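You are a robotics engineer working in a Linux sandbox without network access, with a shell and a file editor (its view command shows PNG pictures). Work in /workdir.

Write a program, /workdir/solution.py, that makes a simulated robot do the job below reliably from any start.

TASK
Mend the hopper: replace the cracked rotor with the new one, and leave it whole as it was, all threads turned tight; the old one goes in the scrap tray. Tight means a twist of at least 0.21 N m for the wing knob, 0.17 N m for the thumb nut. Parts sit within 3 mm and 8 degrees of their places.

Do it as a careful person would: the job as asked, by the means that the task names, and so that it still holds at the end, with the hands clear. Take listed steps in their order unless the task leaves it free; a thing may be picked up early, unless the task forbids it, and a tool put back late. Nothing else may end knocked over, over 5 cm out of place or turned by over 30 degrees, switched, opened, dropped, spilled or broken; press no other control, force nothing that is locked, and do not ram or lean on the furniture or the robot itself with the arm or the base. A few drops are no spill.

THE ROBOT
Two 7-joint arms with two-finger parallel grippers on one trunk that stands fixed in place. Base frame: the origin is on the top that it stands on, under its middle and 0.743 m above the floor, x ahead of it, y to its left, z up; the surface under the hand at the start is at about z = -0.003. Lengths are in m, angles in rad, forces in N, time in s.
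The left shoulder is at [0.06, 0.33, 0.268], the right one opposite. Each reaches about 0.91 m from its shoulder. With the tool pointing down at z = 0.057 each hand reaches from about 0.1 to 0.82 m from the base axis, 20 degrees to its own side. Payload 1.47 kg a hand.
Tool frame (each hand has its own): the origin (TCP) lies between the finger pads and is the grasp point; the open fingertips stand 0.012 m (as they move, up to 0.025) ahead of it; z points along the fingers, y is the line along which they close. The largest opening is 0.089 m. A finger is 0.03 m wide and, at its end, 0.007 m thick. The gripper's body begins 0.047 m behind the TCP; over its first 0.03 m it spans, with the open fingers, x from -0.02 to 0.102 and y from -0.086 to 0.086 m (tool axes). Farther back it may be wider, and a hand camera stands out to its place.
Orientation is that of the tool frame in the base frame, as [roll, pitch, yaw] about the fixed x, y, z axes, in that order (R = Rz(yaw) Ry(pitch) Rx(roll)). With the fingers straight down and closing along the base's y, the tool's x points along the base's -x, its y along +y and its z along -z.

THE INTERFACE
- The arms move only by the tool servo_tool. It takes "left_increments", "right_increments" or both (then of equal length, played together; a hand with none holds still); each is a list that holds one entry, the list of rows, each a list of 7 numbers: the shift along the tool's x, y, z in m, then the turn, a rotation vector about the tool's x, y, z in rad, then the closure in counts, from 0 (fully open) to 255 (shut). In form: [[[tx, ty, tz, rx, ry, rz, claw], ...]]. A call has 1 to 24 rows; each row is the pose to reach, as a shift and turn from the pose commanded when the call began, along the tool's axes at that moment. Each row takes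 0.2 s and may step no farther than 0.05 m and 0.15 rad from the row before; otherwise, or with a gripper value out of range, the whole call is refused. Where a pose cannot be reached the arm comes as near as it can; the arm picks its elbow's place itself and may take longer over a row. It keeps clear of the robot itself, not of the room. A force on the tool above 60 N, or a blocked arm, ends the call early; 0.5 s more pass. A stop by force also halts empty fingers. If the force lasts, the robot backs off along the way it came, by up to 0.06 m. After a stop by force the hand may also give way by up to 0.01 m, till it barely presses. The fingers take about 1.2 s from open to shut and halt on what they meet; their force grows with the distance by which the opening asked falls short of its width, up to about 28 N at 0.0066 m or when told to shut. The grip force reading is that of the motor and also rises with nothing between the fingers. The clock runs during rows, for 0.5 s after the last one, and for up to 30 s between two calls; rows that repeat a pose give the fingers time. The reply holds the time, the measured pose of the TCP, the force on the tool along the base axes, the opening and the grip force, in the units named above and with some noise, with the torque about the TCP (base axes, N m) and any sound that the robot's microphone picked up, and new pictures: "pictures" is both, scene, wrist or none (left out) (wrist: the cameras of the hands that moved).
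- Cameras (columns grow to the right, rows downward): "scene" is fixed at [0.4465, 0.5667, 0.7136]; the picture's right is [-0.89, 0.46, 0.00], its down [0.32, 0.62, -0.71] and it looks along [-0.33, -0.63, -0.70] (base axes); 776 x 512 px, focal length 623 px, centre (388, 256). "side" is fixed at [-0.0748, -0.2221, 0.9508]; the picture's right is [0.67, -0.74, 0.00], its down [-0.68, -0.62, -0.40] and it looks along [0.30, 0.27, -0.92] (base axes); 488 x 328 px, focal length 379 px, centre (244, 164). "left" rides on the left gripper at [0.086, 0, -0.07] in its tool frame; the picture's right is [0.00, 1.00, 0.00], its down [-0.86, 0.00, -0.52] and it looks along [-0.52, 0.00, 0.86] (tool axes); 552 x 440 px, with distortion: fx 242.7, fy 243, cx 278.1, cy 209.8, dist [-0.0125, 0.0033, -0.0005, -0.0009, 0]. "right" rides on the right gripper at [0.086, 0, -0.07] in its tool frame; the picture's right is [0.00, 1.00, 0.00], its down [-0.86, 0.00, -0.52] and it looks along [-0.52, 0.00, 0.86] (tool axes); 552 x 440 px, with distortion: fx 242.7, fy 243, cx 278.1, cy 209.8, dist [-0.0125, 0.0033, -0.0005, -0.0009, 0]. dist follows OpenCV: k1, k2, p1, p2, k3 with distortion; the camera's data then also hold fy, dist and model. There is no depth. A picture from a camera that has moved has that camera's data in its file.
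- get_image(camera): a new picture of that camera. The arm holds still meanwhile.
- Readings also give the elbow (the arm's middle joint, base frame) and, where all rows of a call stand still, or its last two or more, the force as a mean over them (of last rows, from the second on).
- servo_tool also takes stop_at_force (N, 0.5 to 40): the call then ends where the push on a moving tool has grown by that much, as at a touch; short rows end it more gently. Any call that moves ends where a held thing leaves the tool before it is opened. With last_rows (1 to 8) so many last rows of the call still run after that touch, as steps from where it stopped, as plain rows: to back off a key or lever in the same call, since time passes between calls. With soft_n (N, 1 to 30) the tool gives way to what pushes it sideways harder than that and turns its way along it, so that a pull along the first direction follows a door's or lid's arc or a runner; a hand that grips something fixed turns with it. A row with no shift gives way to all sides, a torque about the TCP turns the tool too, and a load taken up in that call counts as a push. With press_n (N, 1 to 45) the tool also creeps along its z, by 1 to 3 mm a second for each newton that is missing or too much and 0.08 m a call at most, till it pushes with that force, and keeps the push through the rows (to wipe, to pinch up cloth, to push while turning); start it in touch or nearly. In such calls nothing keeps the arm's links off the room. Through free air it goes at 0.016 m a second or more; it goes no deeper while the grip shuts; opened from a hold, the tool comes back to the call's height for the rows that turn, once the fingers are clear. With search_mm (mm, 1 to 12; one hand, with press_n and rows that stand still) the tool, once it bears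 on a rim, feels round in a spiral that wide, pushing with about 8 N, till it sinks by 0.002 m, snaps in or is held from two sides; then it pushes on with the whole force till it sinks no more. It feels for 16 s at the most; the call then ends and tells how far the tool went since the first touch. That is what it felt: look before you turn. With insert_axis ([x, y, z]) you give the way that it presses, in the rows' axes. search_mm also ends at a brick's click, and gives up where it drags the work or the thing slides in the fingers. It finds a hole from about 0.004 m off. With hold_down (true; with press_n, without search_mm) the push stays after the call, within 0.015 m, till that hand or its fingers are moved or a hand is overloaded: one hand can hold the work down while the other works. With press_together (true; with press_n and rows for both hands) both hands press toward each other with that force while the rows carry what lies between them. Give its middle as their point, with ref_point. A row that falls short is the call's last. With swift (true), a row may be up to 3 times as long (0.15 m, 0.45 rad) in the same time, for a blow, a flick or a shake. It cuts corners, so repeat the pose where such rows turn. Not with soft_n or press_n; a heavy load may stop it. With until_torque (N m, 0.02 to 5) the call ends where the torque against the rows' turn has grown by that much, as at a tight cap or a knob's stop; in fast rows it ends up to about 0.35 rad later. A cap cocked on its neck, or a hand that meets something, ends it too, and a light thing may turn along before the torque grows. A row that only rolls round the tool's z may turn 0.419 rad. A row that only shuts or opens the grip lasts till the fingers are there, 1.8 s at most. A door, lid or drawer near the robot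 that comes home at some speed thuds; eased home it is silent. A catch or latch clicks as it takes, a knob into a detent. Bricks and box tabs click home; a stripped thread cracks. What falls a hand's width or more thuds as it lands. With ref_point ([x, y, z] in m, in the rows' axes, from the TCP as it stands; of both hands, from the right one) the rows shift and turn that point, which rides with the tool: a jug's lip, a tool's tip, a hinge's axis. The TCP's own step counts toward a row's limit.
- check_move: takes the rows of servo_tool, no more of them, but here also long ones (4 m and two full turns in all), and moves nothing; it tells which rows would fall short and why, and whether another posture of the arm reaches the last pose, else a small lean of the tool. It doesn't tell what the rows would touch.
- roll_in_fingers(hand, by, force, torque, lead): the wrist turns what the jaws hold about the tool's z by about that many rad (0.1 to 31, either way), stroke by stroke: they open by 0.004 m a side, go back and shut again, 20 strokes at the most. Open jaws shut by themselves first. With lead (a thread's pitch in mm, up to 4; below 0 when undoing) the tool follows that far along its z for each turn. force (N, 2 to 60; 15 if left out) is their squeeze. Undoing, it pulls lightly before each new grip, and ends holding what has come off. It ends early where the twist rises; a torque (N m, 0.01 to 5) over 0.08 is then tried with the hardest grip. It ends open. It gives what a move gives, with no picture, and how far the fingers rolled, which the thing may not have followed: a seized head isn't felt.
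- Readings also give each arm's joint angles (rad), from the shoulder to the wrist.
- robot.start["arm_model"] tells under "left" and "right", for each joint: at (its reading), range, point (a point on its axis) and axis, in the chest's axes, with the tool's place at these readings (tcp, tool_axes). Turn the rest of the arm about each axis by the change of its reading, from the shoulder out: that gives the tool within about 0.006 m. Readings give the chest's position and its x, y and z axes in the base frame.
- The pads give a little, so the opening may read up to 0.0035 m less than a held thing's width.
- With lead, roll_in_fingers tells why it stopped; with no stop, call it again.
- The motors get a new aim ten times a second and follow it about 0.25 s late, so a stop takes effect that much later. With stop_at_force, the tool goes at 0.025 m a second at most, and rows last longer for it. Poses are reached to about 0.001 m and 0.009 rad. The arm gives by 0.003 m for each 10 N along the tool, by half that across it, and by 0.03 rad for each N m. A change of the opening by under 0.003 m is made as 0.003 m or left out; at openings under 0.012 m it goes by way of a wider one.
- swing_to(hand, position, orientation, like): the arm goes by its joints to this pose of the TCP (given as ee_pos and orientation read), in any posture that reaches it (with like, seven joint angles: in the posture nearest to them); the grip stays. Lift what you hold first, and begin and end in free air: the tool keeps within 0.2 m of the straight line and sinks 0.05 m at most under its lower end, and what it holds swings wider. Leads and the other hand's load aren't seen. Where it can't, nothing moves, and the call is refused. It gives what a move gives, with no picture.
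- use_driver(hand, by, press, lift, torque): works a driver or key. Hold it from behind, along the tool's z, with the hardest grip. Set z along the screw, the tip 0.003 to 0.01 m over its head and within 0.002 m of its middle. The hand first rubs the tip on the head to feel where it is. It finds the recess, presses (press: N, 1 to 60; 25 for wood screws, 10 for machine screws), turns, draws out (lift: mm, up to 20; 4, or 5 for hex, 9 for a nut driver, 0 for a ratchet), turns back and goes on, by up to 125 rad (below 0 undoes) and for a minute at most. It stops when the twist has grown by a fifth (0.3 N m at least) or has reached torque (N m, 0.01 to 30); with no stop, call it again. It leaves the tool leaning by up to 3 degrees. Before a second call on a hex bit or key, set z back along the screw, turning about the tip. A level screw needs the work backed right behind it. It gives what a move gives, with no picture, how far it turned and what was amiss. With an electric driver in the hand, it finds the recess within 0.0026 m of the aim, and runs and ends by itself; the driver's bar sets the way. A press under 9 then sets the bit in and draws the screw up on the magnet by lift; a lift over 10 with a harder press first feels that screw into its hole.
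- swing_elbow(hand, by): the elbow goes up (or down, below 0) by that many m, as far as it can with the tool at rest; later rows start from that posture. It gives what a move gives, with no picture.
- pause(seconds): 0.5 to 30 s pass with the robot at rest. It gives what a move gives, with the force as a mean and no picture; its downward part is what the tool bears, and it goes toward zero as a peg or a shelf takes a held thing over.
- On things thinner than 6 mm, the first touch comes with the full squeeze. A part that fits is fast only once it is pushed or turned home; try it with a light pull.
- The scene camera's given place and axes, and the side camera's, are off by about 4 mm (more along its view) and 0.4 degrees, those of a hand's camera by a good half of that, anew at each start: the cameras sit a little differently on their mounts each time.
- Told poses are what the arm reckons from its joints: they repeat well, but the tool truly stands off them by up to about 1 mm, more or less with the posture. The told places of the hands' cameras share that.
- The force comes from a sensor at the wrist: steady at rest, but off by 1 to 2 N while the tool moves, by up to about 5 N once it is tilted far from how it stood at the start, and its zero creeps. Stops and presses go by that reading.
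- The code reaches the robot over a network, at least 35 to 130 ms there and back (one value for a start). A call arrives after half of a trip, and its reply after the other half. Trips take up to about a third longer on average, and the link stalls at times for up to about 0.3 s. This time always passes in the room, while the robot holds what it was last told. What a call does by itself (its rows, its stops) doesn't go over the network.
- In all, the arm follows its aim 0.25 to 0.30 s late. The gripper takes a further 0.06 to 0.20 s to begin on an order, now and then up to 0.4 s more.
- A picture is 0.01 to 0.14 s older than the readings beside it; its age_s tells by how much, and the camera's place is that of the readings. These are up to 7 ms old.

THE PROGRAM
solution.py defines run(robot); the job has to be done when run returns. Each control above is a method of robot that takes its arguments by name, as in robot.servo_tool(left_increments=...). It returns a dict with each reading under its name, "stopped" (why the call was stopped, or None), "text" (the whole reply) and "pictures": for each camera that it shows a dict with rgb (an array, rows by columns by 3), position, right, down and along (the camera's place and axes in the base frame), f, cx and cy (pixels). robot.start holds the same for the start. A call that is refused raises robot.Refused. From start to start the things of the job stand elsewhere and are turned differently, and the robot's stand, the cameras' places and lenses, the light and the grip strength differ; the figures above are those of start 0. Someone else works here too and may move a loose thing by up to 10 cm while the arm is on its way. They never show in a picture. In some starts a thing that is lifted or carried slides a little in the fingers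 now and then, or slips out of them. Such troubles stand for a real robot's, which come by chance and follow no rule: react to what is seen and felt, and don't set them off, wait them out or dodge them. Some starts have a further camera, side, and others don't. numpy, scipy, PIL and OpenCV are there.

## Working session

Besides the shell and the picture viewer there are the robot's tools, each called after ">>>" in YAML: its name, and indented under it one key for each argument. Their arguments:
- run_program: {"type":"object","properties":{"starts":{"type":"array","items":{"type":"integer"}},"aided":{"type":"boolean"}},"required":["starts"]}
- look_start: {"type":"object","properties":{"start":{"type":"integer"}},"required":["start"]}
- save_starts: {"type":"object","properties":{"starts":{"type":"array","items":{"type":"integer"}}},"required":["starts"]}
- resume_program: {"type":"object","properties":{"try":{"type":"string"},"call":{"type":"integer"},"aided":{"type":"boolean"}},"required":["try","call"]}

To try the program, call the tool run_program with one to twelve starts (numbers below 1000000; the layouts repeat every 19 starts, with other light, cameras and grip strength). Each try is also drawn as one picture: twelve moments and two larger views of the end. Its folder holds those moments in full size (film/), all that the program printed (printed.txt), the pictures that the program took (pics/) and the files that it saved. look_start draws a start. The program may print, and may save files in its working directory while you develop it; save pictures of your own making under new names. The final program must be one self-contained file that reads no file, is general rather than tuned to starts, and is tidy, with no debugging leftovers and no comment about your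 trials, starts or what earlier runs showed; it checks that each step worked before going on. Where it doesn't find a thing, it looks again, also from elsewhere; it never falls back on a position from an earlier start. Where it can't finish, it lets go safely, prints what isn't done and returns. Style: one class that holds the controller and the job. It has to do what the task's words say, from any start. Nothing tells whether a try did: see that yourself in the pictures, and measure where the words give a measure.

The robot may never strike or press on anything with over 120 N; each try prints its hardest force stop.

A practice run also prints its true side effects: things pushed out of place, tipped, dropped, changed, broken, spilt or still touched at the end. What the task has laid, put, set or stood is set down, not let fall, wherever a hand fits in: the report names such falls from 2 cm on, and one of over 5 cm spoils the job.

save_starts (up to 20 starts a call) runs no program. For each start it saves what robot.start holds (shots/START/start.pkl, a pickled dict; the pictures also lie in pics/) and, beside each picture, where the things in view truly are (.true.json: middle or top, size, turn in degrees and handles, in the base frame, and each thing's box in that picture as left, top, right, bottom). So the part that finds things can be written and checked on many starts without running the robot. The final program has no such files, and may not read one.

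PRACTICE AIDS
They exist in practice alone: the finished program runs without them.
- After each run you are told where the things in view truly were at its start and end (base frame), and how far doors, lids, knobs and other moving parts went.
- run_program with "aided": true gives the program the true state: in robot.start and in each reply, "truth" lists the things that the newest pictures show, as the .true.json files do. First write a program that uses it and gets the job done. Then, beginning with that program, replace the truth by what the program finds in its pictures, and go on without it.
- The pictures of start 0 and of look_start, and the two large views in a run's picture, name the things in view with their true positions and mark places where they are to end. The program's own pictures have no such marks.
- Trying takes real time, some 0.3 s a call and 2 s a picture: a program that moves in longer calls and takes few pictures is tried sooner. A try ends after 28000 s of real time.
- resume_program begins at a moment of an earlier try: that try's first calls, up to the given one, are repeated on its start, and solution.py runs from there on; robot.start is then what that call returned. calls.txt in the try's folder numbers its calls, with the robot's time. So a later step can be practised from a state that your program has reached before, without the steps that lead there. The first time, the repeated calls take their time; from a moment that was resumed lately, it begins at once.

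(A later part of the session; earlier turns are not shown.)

```bash
cd /workdir/dev && python ds.py 028
```

```text
15: 
   #168 D-nut 0/0ok 
   #418 D-knob 
   #528 D-nut 91/90 pl-0:-0>0 91/90 pl6:17>67 38/40 pl10:-0>38 0/0ok 
   #811 D-nut 0/0ok
18: 
   #142 D-nut no@v13-14 ref no@v25-27 no@v28-27 no@v29-31 no@v38-37 no@v40-40 no@v41-40 no@v41-40 [#322 nut is not to be seen] no@v41-42 ref no@v53-55 no@v56-55 no@v56-55 no@v57-59 no@v68-67 no@v68-67 no@v68-67 [#498 nut is not to be seen] no@v68-69 ref no@v80-82 no@v83-84 no@v86-88 no@v97-96 no@v97-96 no@v97-96 no@v97-96 [#681 
20: 
   #121 D-nut found pl-2:-0>67 ref 0/0ok 
   #319 D-bowl 0/0ok 
   #519 D-knob 84/87 pl1:52>27 90/87 pl10:-0>67 0/0ok 
   #844 D-nut 0/0ok [#909 arm fell short] [#910 Letting go: arm fell short] [#911 Letting go: arm fell short] [#912 Letting go: there was no better pl] [#914 Letting go: arm fell short] no@v92-91 [#960 nut is not to be seen] [#962 Letting go: arm fell short] [#964 Letting go: arm fell short] no@v92-91 [#1010 nut is not to be see
22: 
   #120 D-nut 1/0 pl9:34>35 0/0ok 
   #288 D-nut 0/0ok 
   #422 D-knob 86/87 pl1:52>22 90/88 pl2:-9>0 89/87 pl10:67>-18 ref 0/0ok 
   #701 D-knob 0/0ok 
   #1020 D-nut 179/180 pl0:67>-21 89/90 pl8:-0>67 0/0ok
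26: 
   #110 D-nut 0/0 pr-48:67>67 0/0 pr-48:67>67 [#232 nut slipped out of fingers] 0/0S [#338 nut does not come loose] [#425 nut does not come loose] [#508 nut does not come loose] [#591 nut does not come loose] [#674 nut does not come loose] [#757 nut does not come loose] [#840 nut does not come loose]
31: 
   #186 D-bowl 2/3 0/0ok v33 wing knob [-1.3,-2.8,-1.0] 0.5 0/0 [-1.7,0.4,-0.0] q0.31/0.69/5 
   #372 D-rotor 0/0ok v50 new rotor [0.8,-1.0,-2.7] 0.0 9/0 [2.2,0.2,2.1] q0.42/0.93/256 [#825 nut has slid in fingers] v66 thumb nut [0.7,-3.3,-1.3] -0.3 1/1 [-0.1,0.3,-0.0] q1.0/1.0/1 0/0ok [#869 nut is not between fingers] 
   #1030 D-nut 178/180 pl0:52>-24 90/90 pl8:-0>67 0/0ok [#1404 nut does not go on] v105 thumb nut [2.0,3.5,-3.5] 0.2 0/1 [-2.3,-0.4,-0.0] q0.68/0.68/1
```

```bash
cd /workdir/runs && c() { cut -c1-${1:-150} | sed 's/the //g; s/^ *//'; }; sed -n '/#417 /,/#452 /p' 028_start15/log.txt | c 100 | awk 'NR<14 || NR%2==0'; grep -E "twists|==" 028_start15/log.txt | c 130 | sed -n 12,14p; echo; grep -E "leant|60 N|blocked|force on" 028_start18/log.txt | c 200; echo;  sed -n '/#906 /,/#911 /p' 028_start20/log.txt | c 260 | grep -v PRINT
```

```text
#417 763s is_fast l [242.1,70.1,112.3] y139 F[0.6,-0.7,0.4] Tz0.0 g20.8/27.9  
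#418 764s start_thread l [242.0,70.2,113.3] y139 F[0.6,-0.9,0.5] Tz0.0 g20.8/27.6  
DROP wing knob at [242.  70.  86.]
#419 765s start_thread l [242.9,72.2,113.0] y140 F[0.4,-0.9,0.6] Tz0.02 g40.8/0.1  
#420 766s start_thread l [242.8,72.1,112.9] y140 F[0.3,-0.8,0.6] Tz0.03 g40.8/0.0  
#421 768s set_gap l [243.2,71.5,114.6] y140 F[1.2,-1.4,3.3] Tz0.02 g20.8/27.8  
#422 769s start_thread l [243.1,70.6,112.3] y139 F[4.4,-0.7,1.3] Tz0.02 g20.8/27.3  
#423 771s start_thread l [241.0,70.6,112.7] y-169 F[2.1,-3.5,0.4] Tz-0.01 g20.8/28.0  
#424 772s lower_to l [241.0,70.4,112.2] y-169 F[2.3,-3.3,0.5] Tz0.0 g20.8/28.1 SR 3: force 
lower 4.9
#425 772s start_thread l [240.8,70.7,112.8] y-169 F[2.3,-2.9,0.5] Tz-0.01 g20.8/28.0  
#426 773s start_thread l [241.3,70.3,112.5] y-169 F[0.5,-0.9,0.6] Tz0.0 g20.8/28.1  
#427 774s lower_to l [241.2,70.3,111.6] y-169 F[0.3,-0.7,0.9] Tz-0.01 g20.8/28.2 SR 3: force 
lower 4.3
#429 776s start_thread l [241.8,70.6,113.4] y-169 F[-2.3,-2.8,0.5] Tz0.0 g20.8/27.9  
lower 5.6
#432 779s start_thread l [241.4,70.5,113.1] y-168 F[3.1,-0.6,0.5] Tz0.0 g20.8/27.8  
lower 3.8
#435 782s is_fast l [241.5,70.7,110.9] y139 F[4.2,0.4,0.5] Tz-0.02 g20.8/28.1  
#437 784s is_fast l [241.1,70.7,111.0] y139 F[3.6,-0.4,0.5] Tz-0.02 g20.8/27.7  
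#439 786s is_fast l [240.7,69.7,113.4] y140 F[0.5,-0.9,-2.6] Tz0.0 g20.8/28.0  
#441 790s screw_home l [242.0,69.3,113.2] y11 F[1.0,-0.5,-2.6] Tz0.0 g20.8/27.3  
#443 793s settle l [240.8,70.1,112.7] y11 F[0.3,-0.8,0.5] Tz0.0 g53.2/0.0  
#445 795s settle l [242.2,70.3,112.9] y11 F[0.4,-0.6,0.6] Tz0.0 g53.2/0.0  
#447 804s strokes l [240.0,70.1,110.5] y11 F[-5.7,-3.2,1.3] Tz0.02 g20.8/28.2  
#449 813s strokes l [240.5,70.2,107.6] y11 F[-2.9,-1.5,0.6] Tz0.02 g20.8/27.8  
#451 822s strokes l [240.4,70.6,108.4] y11 F[-3.9,-1.2,1.9] Tz0.01 g20.8/27.4  
twists 11 14 15 13 16 18 18 18 15 18 20 17 53
== fit bowl (call 485)
== fit thumb nut (call 510)

#317 563s swing r [174.3,-460.8,356.8] y117 F[-0.4,0.2,-0.3] Tz-0.01 g88.8/0.0 stopped: force on tool passed its limit at 64 N (readings are from after stop) 
#1415 2108s swing r [138.6,-465.9,352.6] y118 F[-0.2,1.0,-0.6] Tz0.0 g88.8/0.1 stopped: force on tool passed its limit at 60 N (readings are from after stop) 

#906 1852s settle l [267.5,244.3,19.8] y106 F[-0.2,0.7,-0.3] Tz0.03 g88.7/0.1  
#907 1854s set_gap l [267.6,244.6,20.3] y106 F[0.6,0.9,0.4] Tz0.01 g25.6/27.9  
#908 1856s take l [267.4,244.8,52.5] y106 F[0.1,0.5,-0.9] Tz0.01 g25.6/28.0  
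#909 1858s swing l [267.5,244.3,60.4] y106 F[0.1,1.0,-0.5] Tz0.0 g25.6/28.1  !! ["left hand out of reach,approached as far as arm can: row 1 (row 1: arm would meet robot's body; short by 0.02 m and 0.0 rad)"]
!! TROUBLE arm fell short
#910 1858s withdraw l [267.5,244.2,61.3] y106 F[0.5,0.9,-0.3] Tz-0.04 g25.6/28.0  !! ["left hand out of reach,approached as far as arm can: row 1 (row 1: arm would meet robot's body; short by 0.016 m and 0.0 rad)"]
#911 1860s swing l [267.4,244.2,61.2] y106 F[0.5,0.8,-0.2] Tz-0.04 g25.6/27.4  !! ["left hand out of reach,approached as far as arm can: row 1 (row 1: arm would meet robot's body; short by 0.026 m and 0.0 rad)"]
```

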